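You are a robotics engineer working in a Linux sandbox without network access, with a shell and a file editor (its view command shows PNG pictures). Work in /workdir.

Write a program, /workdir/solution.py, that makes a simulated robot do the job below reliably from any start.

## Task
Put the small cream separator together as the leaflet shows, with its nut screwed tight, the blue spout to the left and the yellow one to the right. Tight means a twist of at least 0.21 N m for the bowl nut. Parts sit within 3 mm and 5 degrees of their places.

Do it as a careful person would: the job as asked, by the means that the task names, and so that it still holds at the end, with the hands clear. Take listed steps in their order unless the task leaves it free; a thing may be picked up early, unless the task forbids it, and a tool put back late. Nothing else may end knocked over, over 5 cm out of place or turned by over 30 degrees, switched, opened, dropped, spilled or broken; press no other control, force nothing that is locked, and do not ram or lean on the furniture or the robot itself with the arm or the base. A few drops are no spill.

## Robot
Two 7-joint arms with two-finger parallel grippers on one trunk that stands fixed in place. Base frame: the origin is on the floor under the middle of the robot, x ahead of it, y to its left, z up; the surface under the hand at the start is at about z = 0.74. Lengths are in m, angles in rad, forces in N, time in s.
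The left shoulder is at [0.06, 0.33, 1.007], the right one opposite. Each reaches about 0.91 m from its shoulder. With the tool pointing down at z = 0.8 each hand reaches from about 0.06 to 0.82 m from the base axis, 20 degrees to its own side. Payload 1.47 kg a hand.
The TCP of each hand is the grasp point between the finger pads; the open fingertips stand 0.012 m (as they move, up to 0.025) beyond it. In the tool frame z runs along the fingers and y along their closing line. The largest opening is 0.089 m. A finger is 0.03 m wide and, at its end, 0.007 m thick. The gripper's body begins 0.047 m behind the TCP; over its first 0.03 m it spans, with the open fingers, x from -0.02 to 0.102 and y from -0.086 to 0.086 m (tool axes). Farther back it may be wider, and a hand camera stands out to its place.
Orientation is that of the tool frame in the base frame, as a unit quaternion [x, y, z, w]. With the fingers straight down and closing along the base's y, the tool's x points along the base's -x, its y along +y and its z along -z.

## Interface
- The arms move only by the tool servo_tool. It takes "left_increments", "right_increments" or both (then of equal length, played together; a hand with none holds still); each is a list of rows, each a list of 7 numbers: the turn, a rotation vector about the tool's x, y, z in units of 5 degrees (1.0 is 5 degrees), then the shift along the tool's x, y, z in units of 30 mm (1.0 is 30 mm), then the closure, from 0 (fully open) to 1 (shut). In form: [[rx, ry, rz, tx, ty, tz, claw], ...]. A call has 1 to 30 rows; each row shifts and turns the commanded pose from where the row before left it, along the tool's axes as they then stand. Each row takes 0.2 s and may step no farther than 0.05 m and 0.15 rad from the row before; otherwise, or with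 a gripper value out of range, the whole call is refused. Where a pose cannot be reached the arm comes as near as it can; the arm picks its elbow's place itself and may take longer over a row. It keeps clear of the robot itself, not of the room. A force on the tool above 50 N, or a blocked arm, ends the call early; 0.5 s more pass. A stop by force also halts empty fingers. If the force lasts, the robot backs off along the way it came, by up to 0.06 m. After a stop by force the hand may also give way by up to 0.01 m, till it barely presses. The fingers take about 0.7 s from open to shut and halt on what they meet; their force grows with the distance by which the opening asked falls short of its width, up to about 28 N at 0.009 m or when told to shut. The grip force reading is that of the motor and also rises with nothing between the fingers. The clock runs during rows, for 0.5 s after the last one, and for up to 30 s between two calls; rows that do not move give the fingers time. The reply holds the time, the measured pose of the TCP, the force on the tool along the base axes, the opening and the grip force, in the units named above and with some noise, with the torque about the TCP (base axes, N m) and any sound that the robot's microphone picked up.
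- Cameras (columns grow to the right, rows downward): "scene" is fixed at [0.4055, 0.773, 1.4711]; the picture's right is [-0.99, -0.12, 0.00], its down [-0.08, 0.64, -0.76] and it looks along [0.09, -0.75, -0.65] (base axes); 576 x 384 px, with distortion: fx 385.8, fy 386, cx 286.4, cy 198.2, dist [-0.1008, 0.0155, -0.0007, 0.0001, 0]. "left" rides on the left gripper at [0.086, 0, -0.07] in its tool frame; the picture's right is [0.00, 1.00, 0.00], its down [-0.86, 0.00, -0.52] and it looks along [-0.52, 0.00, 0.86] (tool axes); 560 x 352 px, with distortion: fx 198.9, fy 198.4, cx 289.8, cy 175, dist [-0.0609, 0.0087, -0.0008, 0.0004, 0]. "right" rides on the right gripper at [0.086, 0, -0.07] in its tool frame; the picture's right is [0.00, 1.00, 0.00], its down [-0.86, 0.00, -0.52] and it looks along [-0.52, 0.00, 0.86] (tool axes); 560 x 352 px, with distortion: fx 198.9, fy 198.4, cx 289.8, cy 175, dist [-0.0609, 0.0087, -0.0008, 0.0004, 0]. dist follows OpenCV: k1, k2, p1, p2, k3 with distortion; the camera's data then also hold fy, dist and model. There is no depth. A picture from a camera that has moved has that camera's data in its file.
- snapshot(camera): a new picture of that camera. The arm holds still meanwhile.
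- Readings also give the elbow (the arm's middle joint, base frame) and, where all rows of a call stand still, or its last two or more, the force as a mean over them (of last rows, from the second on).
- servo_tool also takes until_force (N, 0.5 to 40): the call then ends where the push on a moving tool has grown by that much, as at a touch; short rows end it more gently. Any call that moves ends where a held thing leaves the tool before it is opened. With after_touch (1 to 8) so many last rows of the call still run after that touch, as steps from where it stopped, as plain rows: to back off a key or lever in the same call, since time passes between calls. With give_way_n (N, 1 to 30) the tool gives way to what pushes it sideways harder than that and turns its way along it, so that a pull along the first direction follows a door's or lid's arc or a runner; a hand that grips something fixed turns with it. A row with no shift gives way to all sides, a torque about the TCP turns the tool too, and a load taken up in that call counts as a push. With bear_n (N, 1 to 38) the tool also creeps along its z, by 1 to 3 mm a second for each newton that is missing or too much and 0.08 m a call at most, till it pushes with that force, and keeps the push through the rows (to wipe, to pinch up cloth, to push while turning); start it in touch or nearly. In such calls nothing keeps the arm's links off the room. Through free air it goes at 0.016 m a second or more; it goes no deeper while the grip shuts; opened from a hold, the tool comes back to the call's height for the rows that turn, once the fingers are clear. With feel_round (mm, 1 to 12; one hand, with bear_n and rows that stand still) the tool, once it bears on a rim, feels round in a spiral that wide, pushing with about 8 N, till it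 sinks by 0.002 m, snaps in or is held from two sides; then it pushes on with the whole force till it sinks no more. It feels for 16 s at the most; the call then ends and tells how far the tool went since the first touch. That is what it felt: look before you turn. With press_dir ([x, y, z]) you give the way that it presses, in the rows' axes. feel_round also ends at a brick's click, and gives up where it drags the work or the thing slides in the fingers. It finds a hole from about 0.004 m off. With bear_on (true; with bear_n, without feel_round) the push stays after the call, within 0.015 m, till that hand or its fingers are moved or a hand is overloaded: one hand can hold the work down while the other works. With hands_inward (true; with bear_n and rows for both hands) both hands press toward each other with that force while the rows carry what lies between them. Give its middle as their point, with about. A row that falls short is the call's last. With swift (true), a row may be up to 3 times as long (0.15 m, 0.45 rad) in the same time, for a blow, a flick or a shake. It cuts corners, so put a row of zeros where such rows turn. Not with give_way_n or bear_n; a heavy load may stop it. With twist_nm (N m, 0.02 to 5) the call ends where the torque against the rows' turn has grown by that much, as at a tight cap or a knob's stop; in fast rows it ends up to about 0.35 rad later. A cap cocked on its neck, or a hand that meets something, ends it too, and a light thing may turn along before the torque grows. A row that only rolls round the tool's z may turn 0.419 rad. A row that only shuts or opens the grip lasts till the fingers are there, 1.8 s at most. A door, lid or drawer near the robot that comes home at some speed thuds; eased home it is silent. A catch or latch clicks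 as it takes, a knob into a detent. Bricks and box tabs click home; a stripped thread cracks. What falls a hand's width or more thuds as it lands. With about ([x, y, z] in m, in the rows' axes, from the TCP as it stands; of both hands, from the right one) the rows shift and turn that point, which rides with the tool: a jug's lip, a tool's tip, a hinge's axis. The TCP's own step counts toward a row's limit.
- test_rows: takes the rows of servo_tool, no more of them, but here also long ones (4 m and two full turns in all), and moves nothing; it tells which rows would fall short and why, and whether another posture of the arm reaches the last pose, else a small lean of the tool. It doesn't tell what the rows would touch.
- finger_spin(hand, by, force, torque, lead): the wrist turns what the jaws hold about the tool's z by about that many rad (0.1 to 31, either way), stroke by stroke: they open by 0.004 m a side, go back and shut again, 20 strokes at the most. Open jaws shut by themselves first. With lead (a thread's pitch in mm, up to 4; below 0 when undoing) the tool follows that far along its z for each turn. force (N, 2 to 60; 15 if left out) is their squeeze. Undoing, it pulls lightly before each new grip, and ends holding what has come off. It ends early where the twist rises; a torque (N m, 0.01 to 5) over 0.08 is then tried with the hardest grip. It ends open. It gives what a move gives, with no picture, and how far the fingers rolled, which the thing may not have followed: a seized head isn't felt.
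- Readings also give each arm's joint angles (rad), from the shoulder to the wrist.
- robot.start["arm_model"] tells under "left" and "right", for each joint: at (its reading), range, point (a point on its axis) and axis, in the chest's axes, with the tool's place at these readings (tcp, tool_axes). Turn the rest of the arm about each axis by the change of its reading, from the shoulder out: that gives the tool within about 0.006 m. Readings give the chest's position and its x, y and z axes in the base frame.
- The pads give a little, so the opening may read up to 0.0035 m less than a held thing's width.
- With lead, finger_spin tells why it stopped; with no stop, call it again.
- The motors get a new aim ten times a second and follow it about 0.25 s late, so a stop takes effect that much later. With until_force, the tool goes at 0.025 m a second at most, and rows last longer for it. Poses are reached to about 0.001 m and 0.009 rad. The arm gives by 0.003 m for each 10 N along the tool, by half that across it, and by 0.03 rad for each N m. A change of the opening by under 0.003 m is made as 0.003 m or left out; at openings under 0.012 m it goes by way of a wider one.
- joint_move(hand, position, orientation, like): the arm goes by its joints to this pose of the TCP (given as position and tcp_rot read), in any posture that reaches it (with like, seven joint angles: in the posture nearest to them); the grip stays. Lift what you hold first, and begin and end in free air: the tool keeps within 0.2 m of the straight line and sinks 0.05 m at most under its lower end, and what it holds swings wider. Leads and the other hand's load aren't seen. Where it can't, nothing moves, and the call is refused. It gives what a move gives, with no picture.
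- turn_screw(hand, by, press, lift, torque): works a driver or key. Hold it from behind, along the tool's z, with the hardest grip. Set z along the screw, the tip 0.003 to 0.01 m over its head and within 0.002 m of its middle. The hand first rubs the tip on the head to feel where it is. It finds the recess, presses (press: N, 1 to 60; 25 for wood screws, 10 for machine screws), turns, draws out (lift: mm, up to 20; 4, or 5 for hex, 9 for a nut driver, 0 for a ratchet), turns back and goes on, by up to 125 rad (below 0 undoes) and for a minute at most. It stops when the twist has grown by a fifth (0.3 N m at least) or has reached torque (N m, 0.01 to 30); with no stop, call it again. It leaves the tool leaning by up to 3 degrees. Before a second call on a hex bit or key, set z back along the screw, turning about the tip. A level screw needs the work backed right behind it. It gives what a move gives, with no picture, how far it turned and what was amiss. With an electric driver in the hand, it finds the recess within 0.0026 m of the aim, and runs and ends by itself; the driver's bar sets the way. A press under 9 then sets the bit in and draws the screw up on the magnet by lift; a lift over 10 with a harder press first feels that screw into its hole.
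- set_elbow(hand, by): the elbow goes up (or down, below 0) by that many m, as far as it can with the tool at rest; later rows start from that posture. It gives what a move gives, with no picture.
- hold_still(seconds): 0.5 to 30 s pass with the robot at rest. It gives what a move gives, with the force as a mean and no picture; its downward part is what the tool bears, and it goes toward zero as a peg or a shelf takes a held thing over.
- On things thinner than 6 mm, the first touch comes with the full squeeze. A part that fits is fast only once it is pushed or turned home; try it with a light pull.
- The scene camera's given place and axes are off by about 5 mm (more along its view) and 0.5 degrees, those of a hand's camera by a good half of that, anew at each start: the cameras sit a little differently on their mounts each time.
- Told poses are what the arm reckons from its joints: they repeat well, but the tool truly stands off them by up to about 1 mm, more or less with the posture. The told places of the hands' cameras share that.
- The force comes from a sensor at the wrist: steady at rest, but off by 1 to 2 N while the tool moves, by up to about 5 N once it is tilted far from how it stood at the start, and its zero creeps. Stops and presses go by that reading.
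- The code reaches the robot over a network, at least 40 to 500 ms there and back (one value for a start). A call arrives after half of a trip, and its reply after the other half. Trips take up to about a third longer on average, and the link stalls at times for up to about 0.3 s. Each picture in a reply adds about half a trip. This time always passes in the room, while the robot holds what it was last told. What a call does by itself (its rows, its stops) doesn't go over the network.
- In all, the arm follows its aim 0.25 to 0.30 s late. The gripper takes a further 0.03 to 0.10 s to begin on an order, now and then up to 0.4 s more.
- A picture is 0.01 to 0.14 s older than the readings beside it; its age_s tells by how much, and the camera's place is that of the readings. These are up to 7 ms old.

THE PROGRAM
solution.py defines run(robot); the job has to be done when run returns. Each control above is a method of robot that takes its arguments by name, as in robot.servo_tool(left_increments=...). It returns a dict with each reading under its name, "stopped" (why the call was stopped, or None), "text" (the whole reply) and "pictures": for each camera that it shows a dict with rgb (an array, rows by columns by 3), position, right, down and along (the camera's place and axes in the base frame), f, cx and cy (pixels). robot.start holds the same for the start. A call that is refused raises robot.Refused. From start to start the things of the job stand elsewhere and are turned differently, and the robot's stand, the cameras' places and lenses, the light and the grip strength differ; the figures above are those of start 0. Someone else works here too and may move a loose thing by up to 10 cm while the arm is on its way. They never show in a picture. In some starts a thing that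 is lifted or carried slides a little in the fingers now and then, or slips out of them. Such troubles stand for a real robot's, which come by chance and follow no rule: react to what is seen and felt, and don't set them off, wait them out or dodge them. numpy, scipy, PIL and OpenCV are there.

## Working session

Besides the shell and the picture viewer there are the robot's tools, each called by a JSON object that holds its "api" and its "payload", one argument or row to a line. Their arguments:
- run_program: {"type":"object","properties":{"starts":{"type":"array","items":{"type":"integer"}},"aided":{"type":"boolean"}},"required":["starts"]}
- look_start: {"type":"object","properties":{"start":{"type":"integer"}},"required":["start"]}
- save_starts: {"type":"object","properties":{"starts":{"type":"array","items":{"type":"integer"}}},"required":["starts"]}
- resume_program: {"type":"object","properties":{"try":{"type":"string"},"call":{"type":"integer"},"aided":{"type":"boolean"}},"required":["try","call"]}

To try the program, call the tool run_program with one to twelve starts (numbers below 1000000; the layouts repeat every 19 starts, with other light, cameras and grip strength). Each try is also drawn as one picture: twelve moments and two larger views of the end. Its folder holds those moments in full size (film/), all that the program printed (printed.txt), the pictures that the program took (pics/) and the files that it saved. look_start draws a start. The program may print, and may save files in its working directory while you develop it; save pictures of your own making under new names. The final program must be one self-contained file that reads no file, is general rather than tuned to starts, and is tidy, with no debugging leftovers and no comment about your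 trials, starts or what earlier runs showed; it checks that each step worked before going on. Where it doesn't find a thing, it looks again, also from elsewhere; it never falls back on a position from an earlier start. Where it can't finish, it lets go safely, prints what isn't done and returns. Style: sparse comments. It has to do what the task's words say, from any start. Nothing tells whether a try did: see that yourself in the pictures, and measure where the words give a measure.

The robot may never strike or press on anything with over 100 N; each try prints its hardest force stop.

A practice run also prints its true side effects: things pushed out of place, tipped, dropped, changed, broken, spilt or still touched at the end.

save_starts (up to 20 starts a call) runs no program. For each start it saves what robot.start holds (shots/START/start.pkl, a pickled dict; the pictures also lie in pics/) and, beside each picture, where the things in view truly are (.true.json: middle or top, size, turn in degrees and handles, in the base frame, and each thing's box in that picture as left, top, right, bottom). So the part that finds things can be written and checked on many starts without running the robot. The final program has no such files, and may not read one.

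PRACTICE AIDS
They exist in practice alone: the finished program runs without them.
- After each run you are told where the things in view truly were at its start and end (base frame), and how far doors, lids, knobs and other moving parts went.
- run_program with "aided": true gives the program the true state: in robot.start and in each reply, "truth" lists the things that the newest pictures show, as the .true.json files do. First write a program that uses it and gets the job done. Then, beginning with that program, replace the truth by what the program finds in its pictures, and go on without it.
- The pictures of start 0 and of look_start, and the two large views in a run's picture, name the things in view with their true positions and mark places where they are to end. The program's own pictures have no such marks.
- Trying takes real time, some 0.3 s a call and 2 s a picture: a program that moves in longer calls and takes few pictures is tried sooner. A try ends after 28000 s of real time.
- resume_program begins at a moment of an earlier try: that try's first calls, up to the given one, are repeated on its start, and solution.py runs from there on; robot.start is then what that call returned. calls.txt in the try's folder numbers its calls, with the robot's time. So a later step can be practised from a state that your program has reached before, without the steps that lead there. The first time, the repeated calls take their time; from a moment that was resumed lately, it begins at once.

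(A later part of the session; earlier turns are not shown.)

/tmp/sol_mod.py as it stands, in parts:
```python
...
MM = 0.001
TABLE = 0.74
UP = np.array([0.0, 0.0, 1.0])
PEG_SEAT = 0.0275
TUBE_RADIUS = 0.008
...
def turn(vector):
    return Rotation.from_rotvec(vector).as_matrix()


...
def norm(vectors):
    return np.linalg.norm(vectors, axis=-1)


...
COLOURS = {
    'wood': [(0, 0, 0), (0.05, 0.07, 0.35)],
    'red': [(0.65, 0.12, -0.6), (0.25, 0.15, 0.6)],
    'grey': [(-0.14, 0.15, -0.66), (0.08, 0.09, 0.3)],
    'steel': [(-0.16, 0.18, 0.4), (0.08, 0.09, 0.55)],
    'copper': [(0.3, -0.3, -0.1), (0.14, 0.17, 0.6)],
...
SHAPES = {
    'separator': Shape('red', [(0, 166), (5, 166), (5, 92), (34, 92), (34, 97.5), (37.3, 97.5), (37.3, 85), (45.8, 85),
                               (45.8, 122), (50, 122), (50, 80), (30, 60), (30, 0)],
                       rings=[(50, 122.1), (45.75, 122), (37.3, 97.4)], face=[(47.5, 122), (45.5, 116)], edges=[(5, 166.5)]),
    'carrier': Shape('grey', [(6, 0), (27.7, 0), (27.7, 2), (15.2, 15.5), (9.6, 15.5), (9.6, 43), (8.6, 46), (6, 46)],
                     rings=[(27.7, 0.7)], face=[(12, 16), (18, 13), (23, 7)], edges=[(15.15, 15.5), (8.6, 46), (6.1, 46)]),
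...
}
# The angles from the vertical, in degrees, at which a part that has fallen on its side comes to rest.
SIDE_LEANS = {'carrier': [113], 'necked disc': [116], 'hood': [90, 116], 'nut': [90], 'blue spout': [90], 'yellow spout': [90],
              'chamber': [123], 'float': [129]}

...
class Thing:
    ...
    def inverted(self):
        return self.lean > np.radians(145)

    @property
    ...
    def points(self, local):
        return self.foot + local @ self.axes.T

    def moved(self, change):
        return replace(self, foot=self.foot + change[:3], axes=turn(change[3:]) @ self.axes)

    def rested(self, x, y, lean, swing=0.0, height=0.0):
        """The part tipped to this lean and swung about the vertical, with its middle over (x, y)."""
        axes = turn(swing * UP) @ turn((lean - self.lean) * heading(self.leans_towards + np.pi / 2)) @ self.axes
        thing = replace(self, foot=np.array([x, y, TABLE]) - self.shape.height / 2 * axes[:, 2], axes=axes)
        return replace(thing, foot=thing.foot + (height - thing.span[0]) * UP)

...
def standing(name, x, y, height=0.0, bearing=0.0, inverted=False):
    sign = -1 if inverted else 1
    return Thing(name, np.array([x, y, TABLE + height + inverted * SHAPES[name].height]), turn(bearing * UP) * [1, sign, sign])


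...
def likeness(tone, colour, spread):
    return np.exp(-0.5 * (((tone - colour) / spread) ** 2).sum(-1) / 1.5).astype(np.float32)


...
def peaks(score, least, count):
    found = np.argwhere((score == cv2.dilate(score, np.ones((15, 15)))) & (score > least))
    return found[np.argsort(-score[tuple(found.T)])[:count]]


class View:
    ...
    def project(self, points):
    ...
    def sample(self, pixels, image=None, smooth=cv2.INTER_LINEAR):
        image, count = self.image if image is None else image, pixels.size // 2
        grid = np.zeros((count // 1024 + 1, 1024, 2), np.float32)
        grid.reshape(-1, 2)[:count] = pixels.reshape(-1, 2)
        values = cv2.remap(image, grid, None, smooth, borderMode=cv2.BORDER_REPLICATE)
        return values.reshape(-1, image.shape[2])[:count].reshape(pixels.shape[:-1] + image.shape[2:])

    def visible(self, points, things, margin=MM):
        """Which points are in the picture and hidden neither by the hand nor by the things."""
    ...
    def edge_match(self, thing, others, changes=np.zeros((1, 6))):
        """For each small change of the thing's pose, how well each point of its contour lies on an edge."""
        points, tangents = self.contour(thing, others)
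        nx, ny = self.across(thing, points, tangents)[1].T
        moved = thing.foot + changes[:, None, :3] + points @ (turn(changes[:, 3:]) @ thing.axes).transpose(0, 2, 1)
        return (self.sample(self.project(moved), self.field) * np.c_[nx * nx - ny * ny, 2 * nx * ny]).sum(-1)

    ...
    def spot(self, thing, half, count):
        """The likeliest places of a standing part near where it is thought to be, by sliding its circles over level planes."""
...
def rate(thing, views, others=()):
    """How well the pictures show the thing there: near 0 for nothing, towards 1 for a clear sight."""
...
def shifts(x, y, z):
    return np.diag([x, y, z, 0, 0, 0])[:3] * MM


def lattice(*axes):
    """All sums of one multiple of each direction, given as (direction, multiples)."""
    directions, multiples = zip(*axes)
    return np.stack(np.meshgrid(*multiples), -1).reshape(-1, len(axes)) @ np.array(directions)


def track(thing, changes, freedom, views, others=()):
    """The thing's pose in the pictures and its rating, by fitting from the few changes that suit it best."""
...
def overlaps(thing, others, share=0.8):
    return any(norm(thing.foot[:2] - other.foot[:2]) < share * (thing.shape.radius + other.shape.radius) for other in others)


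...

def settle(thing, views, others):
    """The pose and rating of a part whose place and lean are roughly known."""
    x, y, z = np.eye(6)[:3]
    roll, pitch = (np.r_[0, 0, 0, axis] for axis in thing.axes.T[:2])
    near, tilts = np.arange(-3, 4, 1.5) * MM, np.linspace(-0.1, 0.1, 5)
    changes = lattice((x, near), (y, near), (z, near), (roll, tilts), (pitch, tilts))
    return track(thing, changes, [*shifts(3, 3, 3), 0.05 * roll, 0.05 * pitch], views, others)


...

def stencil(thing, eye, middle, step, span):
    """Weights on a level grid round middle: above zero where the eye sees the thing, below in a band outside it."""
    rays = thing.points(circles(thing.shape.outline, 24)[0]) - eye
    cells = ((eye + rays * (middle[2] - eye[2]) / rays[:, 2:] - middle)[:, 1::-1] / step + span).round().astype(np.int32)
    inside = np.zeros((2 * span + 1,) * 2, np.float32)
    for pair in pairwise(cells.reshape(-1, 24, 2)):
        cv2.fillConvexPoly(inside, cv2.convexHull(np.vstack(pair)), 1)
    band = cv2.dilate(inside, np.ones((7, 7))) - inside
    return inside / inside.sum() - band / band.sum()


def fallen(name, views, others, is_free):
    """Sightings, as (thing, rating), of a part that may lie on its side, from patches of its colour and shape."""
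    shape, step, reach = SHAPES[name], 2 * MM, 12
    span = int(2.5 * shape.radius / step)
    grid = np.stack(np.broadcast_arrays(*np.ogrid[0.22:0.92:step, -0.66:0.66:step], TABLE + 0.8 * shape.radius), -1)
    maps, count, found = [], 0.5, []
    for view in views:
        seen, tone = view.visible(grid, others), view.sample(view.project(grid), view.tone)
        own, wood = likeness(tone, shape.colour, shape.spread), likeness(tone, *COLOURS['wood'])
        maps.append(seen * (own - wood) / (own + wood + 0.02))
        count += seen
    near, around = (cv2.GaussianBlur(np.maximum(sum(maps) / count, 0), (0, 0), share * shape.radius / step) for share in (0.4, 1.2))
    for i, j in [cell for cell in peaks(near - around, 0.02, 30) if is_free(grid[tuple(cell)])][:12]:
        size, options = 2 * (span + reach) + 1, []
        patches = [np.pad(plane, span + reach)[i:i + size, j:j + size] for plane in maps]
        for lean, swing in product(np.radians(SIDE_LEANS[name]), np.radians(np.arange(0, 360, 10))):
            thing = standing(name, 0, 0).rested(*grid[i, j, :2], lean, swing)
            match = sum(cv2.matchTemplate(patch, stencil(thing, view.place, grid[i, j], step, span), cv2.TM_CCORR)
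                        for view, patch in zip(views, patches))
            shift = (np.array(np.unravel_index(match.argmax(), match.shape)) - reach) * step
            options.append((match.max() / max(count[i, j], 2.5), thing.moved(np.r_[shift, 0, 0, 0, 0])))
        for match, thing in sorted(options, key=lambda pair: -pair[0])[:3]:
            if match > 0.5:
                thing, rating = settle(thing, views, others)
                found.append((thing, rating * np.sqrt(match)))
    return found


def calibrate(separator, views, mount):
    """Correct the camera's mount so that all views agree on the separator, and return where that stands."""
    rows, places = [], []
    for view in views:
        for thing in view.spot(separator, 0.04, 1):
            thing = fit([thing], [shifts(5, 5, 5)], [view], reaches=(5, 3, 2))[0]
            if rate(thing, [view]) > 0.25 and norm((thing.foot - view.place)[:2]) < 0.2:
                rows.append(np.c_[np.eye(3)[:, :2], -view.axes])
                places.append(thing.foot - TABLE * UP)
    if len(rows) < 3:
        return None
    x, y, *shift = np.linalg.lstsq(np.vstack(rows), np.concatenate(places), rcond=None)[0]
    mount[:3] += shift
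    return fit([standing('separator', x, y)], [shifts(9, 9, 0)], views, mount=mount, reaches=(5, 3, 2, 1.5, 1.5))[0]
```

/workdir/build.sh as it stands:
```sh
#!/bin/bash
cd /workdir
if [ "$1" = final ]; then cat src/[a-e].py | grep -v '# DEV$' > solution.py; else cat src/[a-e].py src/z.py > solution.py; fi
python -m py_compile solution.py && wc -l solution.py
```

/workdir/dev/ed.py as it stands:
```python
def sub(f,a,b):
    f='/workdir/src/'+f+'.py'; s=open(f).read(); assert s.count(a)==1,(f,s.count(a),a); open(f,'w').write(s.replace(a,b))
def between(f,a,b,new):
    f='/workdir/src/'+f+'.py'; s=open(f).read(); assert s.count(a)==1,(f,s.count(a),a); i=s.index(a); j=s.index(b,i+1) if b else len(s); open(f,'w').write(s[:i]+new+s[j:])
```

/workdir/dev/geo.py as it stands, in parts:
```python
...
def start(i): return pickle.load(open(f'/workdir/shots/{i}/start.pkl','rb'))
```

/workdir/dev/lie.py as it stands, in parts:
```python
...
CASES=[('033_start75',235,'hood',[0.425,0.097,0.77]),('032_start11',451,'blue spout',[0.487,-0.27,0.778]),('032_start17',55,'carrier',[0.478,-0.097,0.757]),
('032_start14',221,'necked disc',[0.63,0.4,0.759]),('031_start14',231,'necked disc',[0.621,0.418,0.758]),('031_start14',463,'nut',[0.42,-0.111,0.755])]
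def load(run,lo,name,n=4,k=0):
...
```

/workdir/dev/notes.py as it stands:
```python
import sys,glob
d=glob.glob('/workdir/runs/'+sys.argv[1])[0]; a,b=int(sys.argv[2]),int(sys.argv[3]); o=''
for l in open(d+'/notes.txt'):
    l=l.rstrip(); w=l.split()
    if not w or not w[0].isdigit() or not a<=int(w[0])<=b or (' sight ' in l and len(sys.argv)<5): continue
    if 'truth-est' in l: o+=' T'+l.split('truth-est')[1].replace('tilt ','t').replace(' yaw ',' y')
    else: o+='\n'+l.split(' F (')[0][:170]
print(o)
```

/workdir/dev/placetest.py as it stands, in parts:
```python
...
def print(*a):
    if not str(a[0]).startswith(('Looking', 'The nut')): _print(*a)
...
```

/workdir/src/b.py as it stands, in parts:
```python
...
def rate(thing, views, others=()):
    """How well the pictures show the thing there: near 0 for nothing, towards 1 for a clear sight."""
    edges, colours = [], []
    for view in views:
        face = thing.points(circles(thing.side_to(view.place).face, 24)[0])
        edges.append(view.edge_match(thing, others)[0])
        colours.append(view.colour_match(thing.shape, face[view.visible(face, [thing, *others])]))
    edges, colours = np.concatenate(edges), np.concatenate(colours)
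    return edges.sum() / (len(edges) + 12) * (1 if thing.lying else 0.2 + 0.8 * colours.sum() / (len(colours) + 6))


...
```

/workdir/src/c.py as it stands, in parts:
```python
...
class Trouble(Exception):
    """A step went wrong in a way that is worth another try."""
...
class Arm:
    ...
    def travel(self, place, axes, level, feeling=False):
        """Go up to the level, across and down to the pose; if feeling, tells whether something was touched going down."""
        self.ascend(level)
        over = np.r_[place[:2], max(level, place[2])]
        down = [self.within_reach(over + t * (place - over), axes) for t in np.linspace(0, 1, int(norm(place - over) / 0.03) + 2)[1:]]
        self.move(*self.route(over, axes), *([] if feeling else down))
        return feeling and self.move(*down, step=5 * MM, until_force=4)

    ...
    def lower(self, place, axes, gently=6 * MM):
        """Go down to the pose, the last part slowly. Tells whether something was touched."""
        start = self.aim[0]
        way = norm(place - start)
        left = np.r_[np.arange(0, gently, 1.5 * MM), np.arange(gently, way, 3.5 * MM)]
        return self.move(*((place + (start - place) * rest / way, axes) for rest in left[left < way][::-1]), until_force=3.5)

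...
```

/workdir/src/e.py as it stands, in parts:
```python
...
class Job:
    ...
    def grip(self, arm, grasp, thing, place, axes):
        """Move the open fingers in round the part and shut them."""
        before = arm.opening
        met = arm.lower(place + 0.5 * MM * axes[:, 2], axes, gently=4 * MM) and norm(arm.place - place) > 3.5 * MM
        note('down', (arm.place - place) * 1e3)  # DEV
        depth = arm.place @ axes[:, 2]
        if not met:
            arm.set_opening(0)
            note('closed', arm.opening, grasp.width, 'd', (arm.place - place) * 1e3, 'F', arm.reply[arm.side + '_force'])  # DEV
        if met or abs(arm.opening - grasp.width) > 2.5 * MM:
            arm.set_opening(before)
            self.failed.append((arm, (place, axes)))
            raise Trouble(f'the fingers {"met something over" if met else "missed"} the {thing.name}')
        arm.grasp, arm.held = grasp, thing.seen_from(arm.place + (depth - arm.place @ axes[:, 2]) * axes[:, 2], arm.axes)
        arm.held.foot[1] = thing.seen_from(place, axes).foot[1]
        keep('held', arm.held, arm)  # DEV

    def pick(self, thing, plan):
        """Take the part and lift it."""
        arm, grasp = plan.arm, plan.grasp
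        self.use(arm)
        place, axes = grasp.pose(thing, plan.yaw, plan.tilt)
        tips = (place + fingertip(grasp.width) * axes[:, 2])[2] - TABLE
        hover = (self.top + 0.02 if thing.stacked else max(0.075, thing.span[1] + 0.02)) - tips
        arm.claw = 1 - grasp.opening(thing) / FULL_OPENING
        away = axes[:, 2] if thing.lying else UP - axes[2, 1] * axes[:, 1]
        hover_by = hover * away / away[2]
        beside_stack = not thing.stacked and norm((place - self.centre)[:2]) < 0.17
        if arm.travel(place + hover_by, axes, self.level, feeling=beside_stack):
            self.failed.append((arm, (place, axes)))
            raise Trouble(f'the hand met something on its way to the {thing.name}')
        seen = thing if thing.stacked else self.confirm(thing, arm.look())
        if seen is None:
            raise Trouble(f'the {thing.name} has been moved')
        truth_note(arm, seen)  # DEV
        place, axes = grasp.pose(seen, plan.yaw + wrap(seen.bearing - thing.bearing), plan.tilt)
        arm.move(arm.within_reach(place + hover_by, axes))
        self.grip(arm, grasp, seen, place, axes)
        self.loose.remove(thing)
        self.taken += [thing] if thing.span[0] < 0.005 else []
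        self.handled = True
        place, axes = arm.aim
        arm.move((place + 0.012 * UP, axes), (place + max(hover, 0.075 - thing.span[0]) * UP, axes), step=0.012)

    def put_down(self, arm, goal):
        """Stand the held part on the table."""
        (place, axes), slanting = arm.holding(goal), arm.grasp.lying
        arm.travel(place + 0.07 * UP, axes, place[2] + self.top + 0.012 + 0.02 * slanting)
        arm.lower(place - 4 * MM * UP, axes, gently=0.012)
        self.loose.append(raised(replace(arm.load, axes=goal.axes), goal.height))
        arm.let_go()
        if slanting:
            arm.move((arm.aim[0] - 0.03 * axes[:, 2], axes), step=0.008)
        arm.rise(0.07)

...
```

View /workdir/v/lie.png

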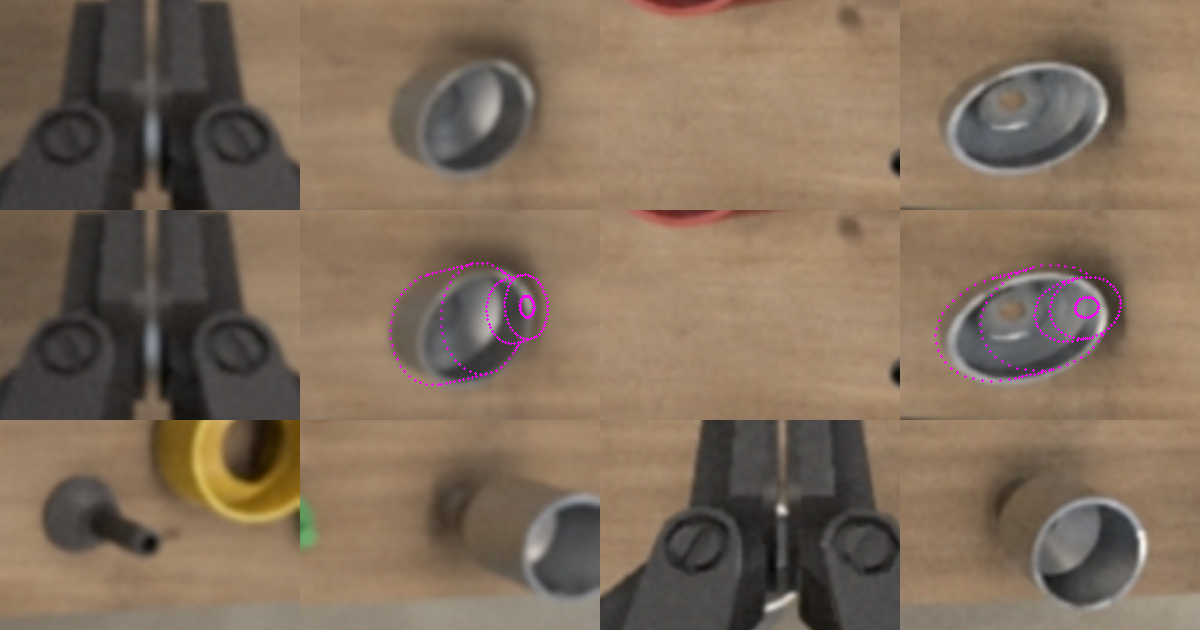

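```bash
cd /workdir; cat > dev/edit6.py <<'EOF'
import sys; sys.path.insert(0,'dev')
from ed import *
between('b', "def settle(", "def stencil(", '''def settle(poses, moves, views, others):
    """Sightings, as (thing, rating), from rough poses given as (thing, weight): each makes its best move, the best few are fitted."""
    x, y, z = np.eye(6)[:3]
    near, tilts, found = np.arange(-3, 4, 1.5) * MM, np.linspace(-0.1, 0.1, 5), []
    poses = [(thing.moved(moves[sum(view.edge_match(thing, others, moves).sum(1) for view in views).argmax()]), weight)
             for thing, weight in poses]
    for thing, weight in sorted(poses, key=lambda pair: -pair[1] * rate(pair[0], views, others))[:4]:
        roll, pitch = (np.r_[0, 0, 0, axis] for axis in thing.axes.T[:2])
        changes = lattice((x, near), (y, near), (z, near), (roll, tilts), (pitch, tilts))
        thing, rating = track(thing, changes, [*shifts(3, 3, 3), 0.05 * roll, 0.05 * pitch], views, others)
        found.append((thing, weight * rating))
    return found


def propped(name, views, others):
    """Sightings, as (thing, rating), of a part that may have come to rest on or against something."""
    x, y, z, roll, pitch, _ = np.eye(6)
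    wide, tilts, middle = np.arange(-18, 19, 3) * MM, np.linspace(-0.8, 0.8, 9), SHAPES[name].height / 2 * UP
    guesses = [thing for view in views for thing in view.spot(standing(name, *view.place[:2], 0.012), 0.33, 3)
               if thing.foot[0] > NEAREST and not overlaps(thing, others, 0.5)]
    chosen = []
    for guess in sorted(guesses, key=lambda thing: -rate(thing, views, others)):
        if len(chosen) < 5 and all(norm(guess.foot - other.foot) > 0.015 for other in chosen):
            chosen.append(guess)
    poses = [(guess.moved(np.r_[middle - turn(lean[3:]) @ middle, lean[3:]]), 1)
             for guess, lean in product(chosen, lattice((roll, tilts), (pitch, tilts))) if norm(lean) < 0.85]
    return settle(poses, lattice((x, wide), (y, wide), (z, wide[2:-2])), views, others)


''')
between('b', "def fallen(", "def calibrate(", '''def fallen(name, views, others, is_free):
    """Sightings, as (thing, rating), of a part that may lie on its side, from patches of its colour and shape."""
    shape, step, reach = SHAPES[name], 2 * MM, 12
    span = int(2.5 * shape.radius / step)
    grid = np.stack(np.broadcast_arrays(*np.ogrid[NEAREST:0.92:step, -0.66:0.66:step], TABLE + 0.8 * shape.radius), -1)
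    maps, count, poses = [], 0.5, []
    for view in views:
        seen, tone = view.visible(grid, others), view.sample(view.project(grid), view.tone)
        own, wood = likeness(tone, shape.colour, shape.spread), likeness(tone, *COLOURS['wood'])
        maps.append(seen * (own - wood) / (own + wood + 0.02))
        count += seen
    near, around = (cv2.GaussianBlur(np.maximum(sum(maps) / count, 0), (0, 0), share * shape.radius / step) for share in (0.4, 1.2))
    for i, j in [cell for cell in peaks(near - around, 0.02, 30) if is_free(grid[tuple(cell)])][:12]:
        size = 2 * (span + reach) + 1
        patches = [np.pad(plane, span + reach)[i:i + size, j:j + size] for plane in maps]
        for lean, swing in product(np.radians(SIDE_LEANS[name]), np.radians(np.arange(0, 360, 10))):
            thing = standing(name, 0, 0).rested(*grid[i, j, :2], lean, swing)
            match = sum(cv2.matchTemplate(patch, stencil(thing, view.place, grid[i, j], step, span), cv2.TM_CCORR)
                        for view, patch in zip(views, patches)) / max(count[i, j], 2.5)
            shift = (np.array(np.unravel_index(match.argmax(), match.shape)) - reach) * step
            if match.max() > 0.4:
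                poses.append((thing.moved(np.r_[shift, 0, 0, 0, 0]), np.sqrt(match.max())))
    moves = lattice(*((direction, np.arange(-4, 5)) for direction in shifts(2, 2, 2)))
    return settle(sorted(poses, key=lambda pair: -pair[1])[:120], moves, views, others)


''')
sub('a', "TABLE = 0.74\n", "TABLE = 0.74\nNEAREST = 0.22\n")
sub('a', "        return self.lean > np.radians(145)\n", "        return self.lean > np.radians(145) and self.shape.under is not None\n")
sub('a', """# The angles from the vertical, in degrees, at which a part that has fallen on its side comes to rest.
SIDE_LEANS = {'carrier': [113], 'necked disc': [116], 'hood': [90, 116], 'nut': [90], 'blue spout': [90], 'yellow spout': [90],
              'chamber': [123], 'float': [129]}""", """# The angles from the vertical, in degrees, at which a part that has fallen over comes to rest.
SIDE_LEANS = {'carrier': [113], 'necked disc': [116, 180], 'hood': [90, 116, 180], 'nut': [90], 'blue spout': [90],
              'yellow spout': [90], 'chamber': [123], 'float': [129]}""")
sub('e', """            self.failed.append((arm, (place, axes)))
            raise Trouble(f'the fingers""", """            raise Trouble(f'the fingers""")
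sub('e', """        if arm.travel(place + hover_by, axes, self.level, feeling=beside_stack):
            self.failed.append((arm, (place, axes)))
""", """        self.failed.append((arm, (place, axes)))
        if arm.travel(place + hover_by, axes, self.level, feeling=beside_stack):
""")
sub('e', """        self.grip(arm, grasp, seen, place, axes)
""", """        self.grip(arm, grasp, seen, place, axes)
        self.failed.pop()
""")
sub('e', """        arm.travel(place + 0.07 * UP, axes, place[2] + self.top + 0.012 + 0.02 * slanting)
        arm.lower(place - 4 * MM * UP, axes, gently=0.012)
""", """        self.failed.append((arm, (place, axes)))
        arm.travel(place + 0.07 * UP, axes, place[2] + self.top + 0.012 + 0.02 * slanting)
        arm.lower(place - 4 * MM * UP, axes, gently=0.012)
        self.failed.pop()
""")
EOF
python dev/edit6.py; cat > dev/lie4.py <<'EOF'
from lie import *
import re
C=list(CASES)
for run in sorted(glob.glob('/workdir/runs/03[4-9]_start*')):
    last=0
    for l in open(run+'/notes.txt'):
        if ' propped ' in l and not last: last=int(l.split()[0])-17
        m=re.match(r'(\d+) (LAID \d+|RAISED) (.*) true \((\[.*?\]), (\d+)\)',l)
        if m:
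            if int(m[5])>65: C.append((run.split('/')[-1],last,m[3],eval(m[4]),int(m[5])))
            last=0
mid=lambda p:p.points(p.shape.height/2*S.UP)
a,b=map(int,sys.argv[1:3])
for k,(run,lo,name,c,*tilt) in list(enumerate(C))[a::b]:
    if len(sys.argv)>3 and str(k) not in sys.argv[3:]: continue
    V,o=load(run,lo,name); c=np.array(c); t0=time.time()
    o=[t for t in o if not (t.name==name)]
    def free(p): return all(S.norm((t.foot-p)[:2])>t.shape.radius and ('spout' not in t.name or S.norm((t.points(np.array([.08,0,0]))-p)[:2])>0.03) for t in o)
    F=S.fallen(name,V,o,free); t1=time.time()
    G=S.fallen(name,V,o,lambda p:free(p) and S.norm((p-c)[:2])>0.07)
    th,r=max(F,key=lambda p:p[1],default=(None,0)); f,fr=max(G,key=lambda p:p[1],default=(None,0))
    print(k,run,name,tilt,'r %.2f'%r,th and (np.round((mid(th)-c)*1e3),round(np.degrees(th.lean)),round(np.degrees(th.leans_towards))),'| false %.2f'%fr,f and np.round(mid(f)*1e3),'%.0fs'%(t1-t0),flush=True)
EOF
(timeout 1500 python dev/lie4.py 0 2 > /tmp/l0.txt 2>&1 &  sleep 3; timeout 1500 python dev/lie4.py 1 2 > /tmp/l1.txt 2>&1; wait); sort -n /tmp/l0.txt /tmp/l1.txt
```

```text
0 033_start75 hood [] r 0.72 (array([-0.,  1.,  0.]), 118, 100) | false 0.26 [ 805. -185.  763.] 25s
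1 032_start11 blue spout [] r 0.63 (array([13., 19., 11.]), 90, 148) | false 0.12 [903. -28. 783.] 16s
2 032_start17 carrier [] r 0.46 (array([-1., -1., -1.]), 114, 131) | false 0.18 [732. 206. 741.] 23s
3 032_start14 necked disc [] r 0.58 (array([-2., -1.,  0.]), 116, 25) | false 0.20 [586. 103. 759.] 20s
4 031_start14 necked disc [] r 0.52 (array([-2., -0.,  2.]), 115, -5) | false 0.21 [586. 103. 758.] 17s
5 031_start14 nut [] r 0.45 (array([0., 2., 0.]), 93, -146) | false 0.28 [607. 430. 742.] 19s
6 034_start1 necked disc [117] r 0.47 (array([-0.,  2.,  3.]), 118, -61) | false 0.22 [439.  48. 753.] 15s
7 034_start1 necked disc [117] r 0.50 (array([-0.,  1.,  2.]), 117, -80) | false 0.20 [440.  46. 757.] 16s
8 034_start1 hood [90] r 0.47 (array([0., 0., 1.]), 91, -111) | false 0.29 [ 752. -116.  781.] 27s
9 034_start1 blue spout [90] r 0.59 (array([23.,  2., 13.]), 91, -90) | false 0.00 None 19s
10 034_start1 chamber [123] r 0.80 (array([-1.,  2.,  1.]), 124, -110) | false 0.31 [756. 165. 785.] 20s
11 034_start1 carrier [112] r 0.62 (array([-0., -1., -1.]), 113, 107) | false 0.14 [410. 316. 750.] 20s
12 034_start1 carrier [112] r 0.65 (array([-0., -0.,  1.]), 112, 76) | false 0.12 [397. 335. 747.] 25s
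13 034_start2 chamber [122] r 0.78 (array([0., 0., 3.]), 122, -174) | false 0.30 [918. 299. 765.] 22s
14 034_start2 float [129] r 0.65 (array([-0.,  1., -3.]), 134, -172) | false 0.10 [734. 356. 746.] 15s
15 034_start2 float [129] r 0.50 (array([1., 0., 1.]), 131, 75) | false 0.20 [519. 289. 746.] 17s
16 034_start2 carrier [112] r 0.61 (array([0., 1., 1.]), 112, 163) | false 0.15 [727. 350. 752.] 17s
17 034_start2 carrier [112] r 0.64 (array([-0.,  1.,  1.]), 112, 164) | false 0.15 [728. 337. 747.] 21s
18 034_start2 carrier [112] r 0.61 (array([-0.,  0., -0.]), 113, 163) | false 0.15 [721. 354. 747.] 22s
19 034_start2 necked disc [117] r 0.51 (array([ 1.,  0., -0.]), 119, 144) | false 0.23 [588. 107. 744.] 18s
20 034_start2 hood [117] r 0.69 (array([-3.,  8., -7.]), 116, 94) | false 0.27 [895.  28. 778.] 22s
21 034_start2 hood [180] r 0.25 (array([-12., -18.,  -0.]), 114, -121) | false 0.25 [896.  29. 778.] 28s
```

```bash
cd /workdir; cat > dev/edit7.py <<'EOF'
import sys; sys.path.insert(0,'dev')
from ed import *
sub('a', "        return self.lean > np.radians(145) and self.shape.under is not None\n", "        return self.lean > np.radians(145)\n")
sub('a', """# The angles from the vertical, in degrees, at which a part that has fallen over comes to rest.
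SIDE_LEANS = {'carrier': [113], 'necked disc': [116, 180], 'hood': [90, 116, 180], 'nut': [90], 'blue spout': [90],
              'yellow spout': [90], 'chamber': [123], 'float': [129]}""", """# The angles from the vertical, in degrees, at which a part that has fallen on its side comes to rest.
SIDE_LEANS = {'carrier': [113], 'necked disc': [116], 'hood': [90, 116], 'nut': [90], 'blue spout': [90], 'yellow spout': [90],
              'chamber': [123], 'float': [129]}""")
sub('b', "(1 if thing.lying else 0.2", "(0.6 if thing.lying else 0.2")
sub('b', "np.sqrt(match.max())))", "np.sqrt(2 * match.max())))")
sub('b', """    moves = lattice(*((direction, np.arange(-4, 5)) for direction in shifts(2, 2, 2)))
""", """    moves = lattice(*zip(shifts(2, 2, 3.5), [np.arange(-4, 5), np.arange(-4, 5), np.arange(5)]))
""")
EOF
python dev/edit7.py; python dev/mkresume.py 033_start75 7
```

```text
1563 solution.py
```

{"api": "resume_program", "payload": {
  "try": "033_start75",
  "call": 235
}}

```text
start 75: the program ran to its end; ended at 863 s after 144 calls; force stops 0; side effects: none; picture: runs/035_start75/film.png
truly, at the start (base frame, m): disc carrier middle [0.473, 0.157, 0.763], turned 178.0 degrees; cone disc middle [0.615, 0.344, 0.776], turned -101.0 degrees; cone disc middle [0.599, 0.261, 0.776], turned -101.0 degrees; cone disc middle [0.583, 0.177, 0.776], turned -101.0 degrees; cone disc middle [0.698, 0.328, 0.776], turned -101.0 degrees; cone disc middle [0.682, 0.245, 0.776], turned -101.0 degrees; necked disc middle [0.666, 0.161, 0.783], turned -101.0 degrees; bowl hood middle [0.461, 0.298, 0.771], turned -64.0 degrees; milk spout middle [0.571, -0.196, 0.754], turned -75.0 degrees; cream spout middle [0.411, -0.196, 0.754], turned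 2.0 degrees; float chamber middle [0.422, -0.345, 0.763], turned 4.0 degrees; milk float middle [0.427, -0.022, 0.753], turned 68.0 degrees; milk tank middle [0.732, -0.321, 0.772], turned 7.0 degrees; bowl nut middle [0.41, 0.216, 0.746], turned -3.0 degrees; small separator crank middle [0.615, 0.0, 0.771], turned to 0.0 degrees (shut 0.0, open 360.0)
truly, at the end (base frame, m): bowl hood middle [0.53, -0.001, 0.863], turned 104.0 degrees; milk spout middle [0.571, -0.196, 0.754], turned -75.0 degrees; cream spout middle [0.411, -0.196, 0.754], turned 2.0 degrees; float chamber middle [0.422, -0.345, 0.763], turned 4.0 degrees; milk float middle [0.427, -0.022, 0.753], turned 68.0 degrees; milk tank middle [0.732, -0.321, 0.772], turned 7.0 degrees; bowl nut middle [0.53, 0.0, 0.909], turned -4.0 degrees; small separator crank middle [0.615, 0.0, 0.771], turned to 0.0 degrees (shut 0.0, open 360.0)
truly, parts that move: small separator crank turns from 0 (shut) to 360 (open) degrees: 0 at the start, 0 to 0 on the way, 0 at the end
Looking again because the right arm did not get there: out of reach.
Looking again because the right arm did not get there: out of reach.
Looking again because the right arm did not get there: out of reach.
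Looking again because the right arm did not get there: out of reach.
Stopped because the right arm did not get there: out of reach. Not done: nut, blue spout, yellow spout, chamber, float, tank.
While clearing the hands: the right arm did not get there: out of reach.
troubles ['90 the right arm did not get there: out of reach', '91 the right arm did not get there: out of reach', '109 the right arm did not get there: out of reach', '126 the right arm did not get there: out of reach', '143 the right arm did not get there: out of reach']
```

```bash
cd /workdir; python dev/notes.py 035_start75 0 150 | cut -c1-230; grep TEXT runs/035_start75/notes.txt | cut -c1-260
```

```text
15 propped hood 0 ((0.633 [429.0 70.0 784.8] 117.7) (0.234 [450.5 76.7 756.5] 51.2))
15 PLAN lying right cost 1.9 tilt -27.7 yaw 99.6 towards 99.6
19 confirm hood ([0.4 0.1 0.8] [0.4 -0.4 0.0] -80.0 0.295)
21 down [0.0 -0.1 -0.2]
22 closed 0.065 0.066 d [-0.5 -0.4 -0.2]
23 rest [361.0 74.4 764.9] 35.0 59.5 tool [41.6 71.1 -56.8]
44 PLAN hood left cost 0.002 tilt 0.000 yaw -40.0 aside 0.000 [0.5 -0.0 0.8] clock 586.3
47 confirm hood ([0.3505 0.0562 0.7400] [-0.5 0.1 0.0] 0.000 0.601)
49 down [0.1 0.0 -0.0]
50 closed 0.036 0.036 d [-0.0 0.0 -0.0]
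55 inspect [-0.0 -0.2 78.2] change [-0.2 -0.2 3.7] rot [0.1 -0.4 -0.0] 0.550
58 seat hood 0 offset [-0.1 0.3 0.0] touched True gap [-0.0 -0.6 0.3]
65 after hood [0.5 -0.4 0.3] lean 0.125 turn 0 0.617
65 PLAN nut left cost 0.011 tilt 0.000 yaw -20.0 aside 0.000 [0.5 -0.0 0.9] clock 636.5
69 confirm nut ([0.4080 0.2146 0.7400] [-0.3 -0.2 0.0] 0.000 0.533)
71 down [-0.3 0.5 -0.2]
72 closed 0.029 0.030 d [-0.3 0.4 -0.2]
77 inspect [0.2 0.2 28.2] change [-0.3 0.2 -0.4] rot [-0.0 0.4 -0.0] 0.245
80 seat nut 0 offset [0.0 0.1 0.0] touched True gap [-0.1 -0.3 0.5]
87 after nut [-0.2 0.1 -0.4] lean 0.160 turn 0 0.464
90 TEXT (right hand out of reach, approached as far as the arm can: row 14 (row 14: joint 1, 6 at its end (1 is at the shoulder); short by 0.029 m and 0.035 rad))
90 TROUBLE the right arm did not get there: out of reach (None None)
91 TEXT (right hand out of reach, approached as far as the arm can: row 1 (row 1: joint 1, 6 at its end (1 is at the shoulder); short by 0.013 m and 0.0 rad))
91 TROUBLE the right arm did not get there: out of reach (None None)
106 propped nut 0 ((0.292 [598.1 257.2 767.8] 10.9) (0.292 [598.1 257.2 767.8] 10.9))
109 TEXT (right hand out of reach, approached as far as the arm can: row 13 (row 13: joint 1, 6 at its end (1 is at the shoulder); short by 0.011 m and 0.017 rad))
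109 TROUBLE the right arm did not get there: out of reach (None None)
123 propped nut 0 ((0.284 [387.7 -336.9 739.8] 88.0) (0.272 [597.7 259.2 766.3] 8.5))
126 TEXT (right hand out of reach, approached as far as the arm can: row 13 (row 13: joint 1, 6 at its end (1 is at the shoulder); short by 0.01 m and 0.017 rad))
126 TROUBLE the right arm did not get there: out of reach (None None)
140 propped nut 0 ((0.319 [387.2 -337.0 736.2] 89.8) (0.268 [617.1 347.7 751.6] 21.2))
143 TEXT (right hand out of reach, approached as far as the arm can: row 13 (row 13: joint 1, 6 at its end (1 is at the shoulder); short by 0.011 m and 0.017 rad))
143 TROUBLE the right arm did not get there: out of reach (None None)
144 TEXT (right hand out of reach, approached as far as the arm can: row 1 (row 1: joint 1, 6 at its end (1 is at the shoulder); short by 0.011 m and 0.0 rad))
144 END real 822.9 cpu 295.4
90 TEXT (right hand out of reach, approached as far as the arm can: row 14 (row 14: joint 1, 6 at its end (1 is at the shoulder); short by 0.029 m and 0.035 rad))
91 TEXT (right hand out of reach, approached as far as the arm can: row 1 (row 1: joint 1, 6 at its end (1 is at the shoulder); short by 0.013 m and 0.0 rad))
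109 TEXT (right hand out of reach, approached as far as the arm can: row 13 (row 13: joint 1, 6 at its end (1 is at the shoulder); short by 0.011 m and 0.017 rad))
126 TEXT (right hand out of reach, approached as far as the arm can: row 13 (row 13: joint 1, 6 at its end (1 is at the shoulder); short by 0.01 m and 0.017 rad))
143 TEXT (right hand out of reach, approached as far as the arm can: row 13 (row 13: joint 1, 6 at its end (1 is at the shoulder); short by 0.011 m and 0.017 rad))
144 TEXT (right hand out of reach, approached as far as the arm can: row 1 (row 1: joint 1, 6 at its end (1 is at the shoulder); short by 0.011 m and 0.0 rad))
```

View /workdir/runs/035_start75/film.png

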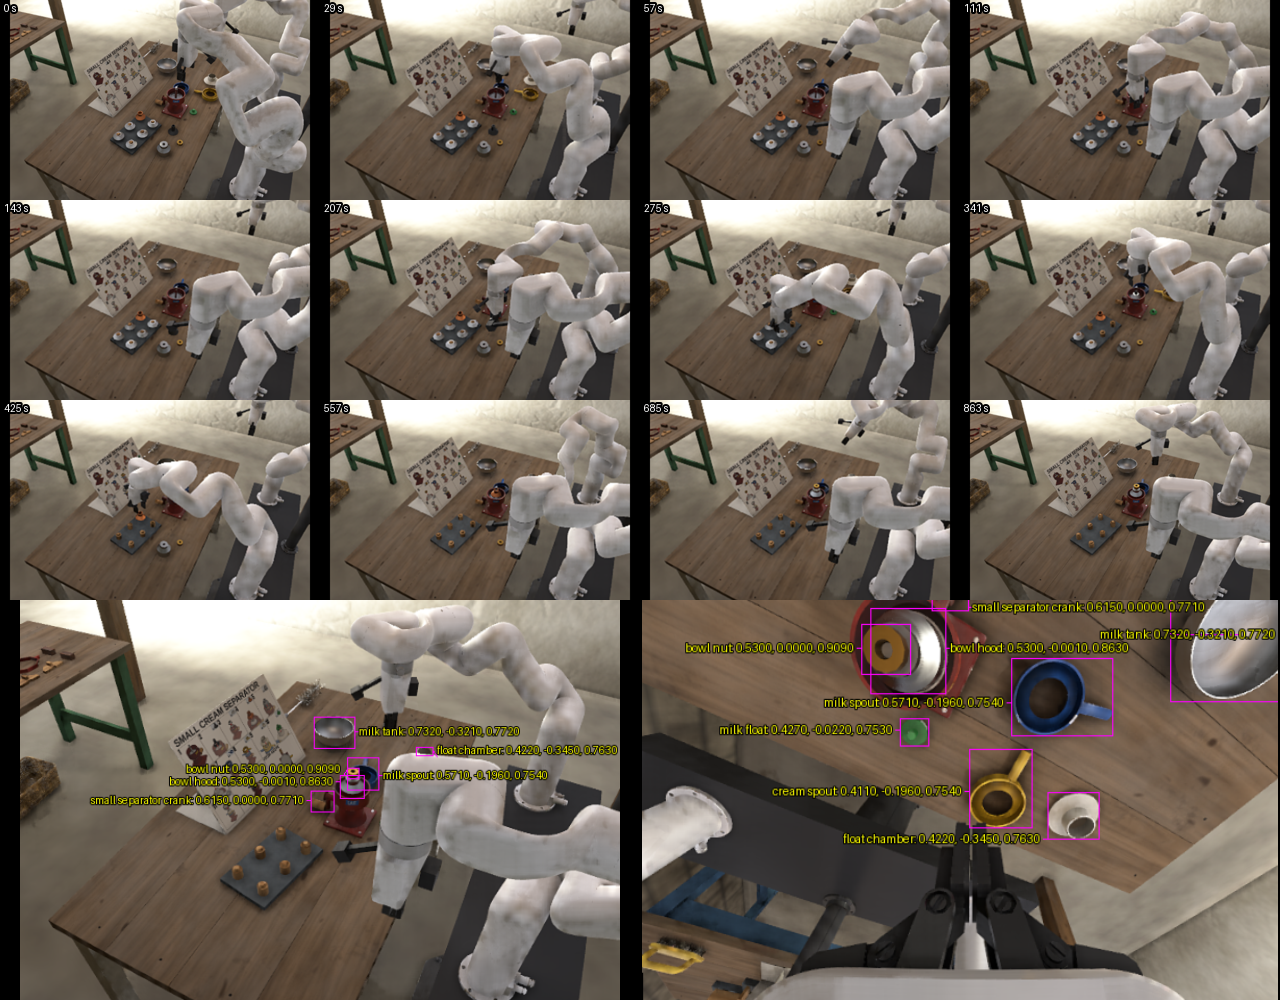

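```bash
cd /workdir; cat > dev/joints.py <<'EOF'
import sys,pickle,glob,numpy as np
np.set_printoptions(precision=2,suppress=True,linewidth=200)
st,L=pickle.load(open(glob.glob('/workdir/runs/'+sys.argv[1])[0]+'/log.pkl','rb')); h=sys.argv[2]
if 'arm_model' in st and 'range' in st['arm_model'][h]: print(np.array(st['arm_model'][h]['range']).T)
for i,(n,k,r) in enumerate(L,1):
    if int(sys.argv[3])<=i<=int(sys.argv[4]) and (h+'_increments' in k or k.get('hand')==h):
        print(i,n[:5],np.array(r[h+'_position']),np.array(r[h+'_joint angles']),'elbow',np.array(r[h+'_elbow']))
EOF
python dev/joints.py 035_start75 right 0 92; python - <<'EOF'
import pickle,numpy as np
np.set_printoptions(precision=2,suppress=True,linewidth=200)
st=pickle.load(open('/workdir/shots/0/start.pkl','rb'))
for h in('left','right'): print(np.array(st['arm_model'][h]['range']).T)
EOF
```

```text
[[-3.05 -2.02 -3.05 -0.05 -3.05 -1.66 -3.05]
 [ 3.05  2.06  3.05  3.16  3.05  3.11  3.05]]
10 servo [ 0.5  -0.37  1.01] [-0.03 -0.44 -0.07  2.53  0.04  0.56 -0.13] elbow [-0.02 -0.33  1.29]
13 servo [ 0.5  -0.11  1.01] [-0.03 -0.26  0.54  2.33 -0.18  0.61  0.65] elbow [ 0.03 -0.3   1.3 ]
16 servo [0.42 0.12 0.95] [ 0.76  0.81  0.54  0.98 -0.64  1.86 -0.56] elbow [ 0.22 -0.14  1.18]
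17 servo [0.42 0.12 0.85] [ 0.72  0.87  0.52  1.18 -0.65  1.62 -0.47] elbow [ 0.23 -0.14  1.16]
20 servo [0.42 0.12 0.85] [ 0.72  0.87  0.52  1.18 -0.65  1.62 -0.47] elbow [ 0.23 -0.14  1.16]
21 servo [0.43 0.09 0.79] [ 0.61  0.87  0.54  1.39 -0.7   1.45 -0.41] elbow [ 0.25 -0.16  1.16]
22 servo [0.43 0.09 0.79] [ 0.61  0.86  0.55  1.4  -0.7   1.44 -0.41] elbow [ 0.25 -0.16  1.16]
23 servo [0.43 0.09 0.86] [ 0.61  0.76  0.57  1.35 -0.65  1.57 -0.47] elbow [ 0.24 -0.17  1.19]
24 servo [0.43 0.09 0.98] [ 0.66  0.68  0.57  1.12 -0.61  1.84 -0.58] elbow [ 0.22 -0.17  1.21]
25 servo [0.36 0.07 0.85] [ 0.41  0.12  0.5   2.42  2.92  0.34 -3.06] elbow [ 0.12 -0.27  1.29]
26 servo [0.36 0.07 0.78] [ 1.11  0.32 -0.21  2.44  2.9   0.61 -2.96] elbow [ 0.13 -0.21  1.27]
27 servo [0.36 0.07 0.78] [ 1.12  0.33 -0.2   2.44  2.9   0.6  -2.96] elbow [ 0.13 -0.21  1.27]
28 servo [0.35 0.05 0.8 ] [ 1.12  0.21 -0.21  2.52  2.9   0.57 -2.97] elbow [ 0.12 -0.23  1.28]
29 servo [0.35 0.05 0.87] [ 1.12  0.01 -0.2   2.51  2.84  0.34 -2.93] elbow [ 0.09 -0.29  1.3 ]
30 servo [0.35 0.05 1.01] [ 1.32 -0.28 -0.26  2.38  2.34 -0.09 -2.38] elbow [ 0.07 -0.36  1.3 ]
31 servo [ 0.5  -0.37  1.01] [ 1.56 -0.45 -1.28  2.    2.43 -0.87 -2.58] elbow [ 0.11 -0.45  1.28]
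34 servo [ 0.5  -0.11  1.01] [ 2.85 -0.41 -1.92  1.75  2.26 -1.06 -1.92] elbow [ 0.2  -0.32  1.27]
37 servo [ 0.5  -0.11  1.06] [ 2.85 -0.41 -1.88  1.59  2.3  -1.19 -2.02] elbow [ 0.2  -0.32  1.27]
38 servo [ 0.26 -0.48  1.08] [ 1.03 -0.81 -0.88  2.06  2.55 -1.65 -2.86] elbow [-0.   -0.51  1.23]
90 servo [ 0.48 -0.09  0.98] [ 3.06 -1.01 -1.68  1.24  2.13 -1.65 -2.49] elbow [ 0.32 -0.3   1.16]
91 servo [ 0.48 -0.09  0.99] [ 3.06 -0.97 -1.7   1.23  2.17 -1.65 -2.51] elbow [ 0.31 -0.3   1.17]
92 servo [ 0.48 -0.09  1.  ] [ 3.05 -0.94 -1.71  1.22  2.2  -1.65 -2.53] elbow [ 0.3  -0.3   1.17]
[[-3.05 -2.02 -3.05 -0.05 -3.05 -1.66 -3.05]
 [ 3.05  2.06  3.05  3.16  3.05  3.11  3.05]]
[[-3.05 -2.02 -3.05 -0.05 -3.05 -1.66 -3.05]
 [ 3.05  2.06  3.05  3.16  3.05  3.11  3.05]]
```

```bash
cd /workdir; cat > dev/parks.py <<'EOF'
import sys,pickle,glob,numpy as np
np.set_printoptions(precision=2,suppress=True,linewidth=200)
for pat in sys.argv[1:]:
  for d in sorted(glob.glob('/workdir/runs/'+pat)):
    st,L=pickle.load(open(d+'/log.pkl','rb'))
    for h,s in(('left',1),('right',-1)):
        J=np.array([r[h+'_joint angles'] for n,k,r in L if (h+'_increments' in k or k.get('hand')==h) and np.linalg.norm(np.array(r[h+'_position'])-[0.26,s*0.48,1.08])<0.02])
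        if len(J): print(d[-11:],h,len(J),'first',J[0],'min',J.min(0),'max',J.max(0))
EOF
timeout 500 python dev/parks.py '033_start7[4-9]' '034_*' '032_start14'
```

```text
033_start74 left 3 first [-0.09 -0.85 -0.33  2.35 -0.25  1.61 -0.32] min [-2.19 -0.85 -0.33  2.26 -0.71  1.58 -0.83] max [-0.09  1.37  2.52  2.36  0.15  2.07  0.41]
033_start74 right 3 first [-0.15 -0.83 -0.3   2.35 -0.21  1.6  -0.37] min [-1.07 -0.83 -0.3   2.35 -0.21  1.57 -0.89] max [-0.15 -0.79  0.26  2.36  0.19  1.6  -0.37]
033_start75 left 18 first [ 0.2  -0.94 -0.48  2.33 -0.38  1.68 -0.14] min [-0.64 -1.76 -0.62  2.15 -0.8   1.57 -0.63] max [ 1.7  -0.78 -0.01  2.36 -0.    2.63  1.06]
033_start75 right 18 first [ 0.15 -0.92 -0.46  2.34 -0.35  1.67 -0.17] min [-0.25 -0.92 -0.46  2.33 -0.35  1.59 -0.41] max [ 0.15 -0.81 -0.24  2.36 -0.17  1.67 -0.17]
033_start76 left 4 first [-0.21 -0.82 -0.26  2.35 -0.19  1.59 -0.4 ] min [-2.63 -0.86 -0.26  2.31 -0.53  1.59 -1.01] max [-0.21  1.09  2.57  2.35  0.27  1.81  0.08]
033_start76 right 4 first [-0.06 -0.85 -0.35  2.35 -0.26  1.61 -0.31] min [-1.2  -0.85 -0.35  2.35 -0.26  1.57 -0.97] max [-0.06 -0.78  0.33  2.35  0.25  1.61 -0.31]
033_start77 left 4 first [-0.24 -0.82 -0.25  2.36 -0.18  1.59 -0.41] min [-2.38 -0.82 -0.25  2.25 -0.72  1.59 -0.41] max [-0.24  1.41  2.54  2.36 -0.18  2.12  0.46]
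033_start77 right 4 first [-0.09 -0.85 -0.33  2.35 -0.24  1.61 -0.33] min [-0.66 -0.98 -0.51  2.33 -0.43  1.57 -0.65] max [ 0.29 -0.78  0.01  2.36  0.01  1.71 -0.07]
033_start78 left 6 first [-0.4  -0.79 -0.15  2.36 -0.11  1.57 -0.5 ] min [-1.01 -0.81 -0.16  2.35 -0.11  1.57 -0.85] max [-0.38 -0.79  0.23  2.36  0.16  1.58 -0.5 ]
033_start78 right 6 first [-0.71 -0.78  0.04  2.36  0.03  1.57 -0.68] min [-2.44 -0.78  0.04  2.16 -0.8   1.57 -0.68] max [-0.71  1.72  2.73  2.36  0.03  2.56  0.95]
033_start79 left 4 first [-0.09 -0.85 -0.33  2.35 -0.25  1.61 -0.32] min [-0.79 -0.85 -0.33  2.35 -0.25  1.57 -0.73] max [-0.09 -0.79  0.09  2.36  0.07  1.61 -0.32]
033_start79 right 4 first [-0.14 -0.84 -0.3   2.35 -0.22  1.6  -0.35] min [-0.42 -0.89 -0.39  2.34 -0.3   1.57 -0.52] max [ 0.03 -0.79 -0.13  2.35 -0.1   1.64 -0.24]
/034_start1 left 17 first [ 0.08 -0.89 -0.42  2.34 -0.32  1.65 -0.22] min [-0.95 -1.61 -0.62  2.21 -0.79  1.58 -0.82] max [ 1.35 -0.81  0.19  2.35  0.13  2.38  0.74]
/034_start1 right 16 first [ 0.   -0.87 -0.38  2.35 -0.29  1.63 -0.27] min [-1.12 -1.54 -0.61  2.22 -0.77  1.56 -0.92] max [ 1.23 -0.78  0.29  2.36  0.21  2.29  0.64]
/034_start2 left 16 first [ 0.11 -0.9  -0.43  2.34 -0.34  1.66 -0.2 ] min [-0.3  -1.05 -2.85  2.06 -0.49 -1.65 -2.85] max [ 2.    0.86 -0.21  2.36  2.55  1.77  0.02]
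/034_start2 right 16 first [-0.28 -0.81 -0.22  2.35 -0.17  1.59 -0.43] min [-0.28 -1.83 -0.62  2.1  -0.8   1.59 -0.43] max [ 1.95 -0.81 -0.22  2.35 -0.17  2.8   1.34]
032_start14 left 20 first [ 0.14 -0.92 -0.45  2.33 -0.35  1.67 -0.17] min [-0.61 -0.92 -0.45  2.33 -0.35  1.56 -0.63] max [ 0.14 -0.78 -0.02  2.36 -0.01  1.67 -0.17]
032_start14 right 19 first [-0.33 -0.8  -0.19  2.36 -0.14  1.58 -0.46] min [-2.63 -0.8  -0.19  2.16 -0.8   1.58 -0.46] max [-0.33  1.73  2.74  2.36 -0.14  2.57  0.96]
```

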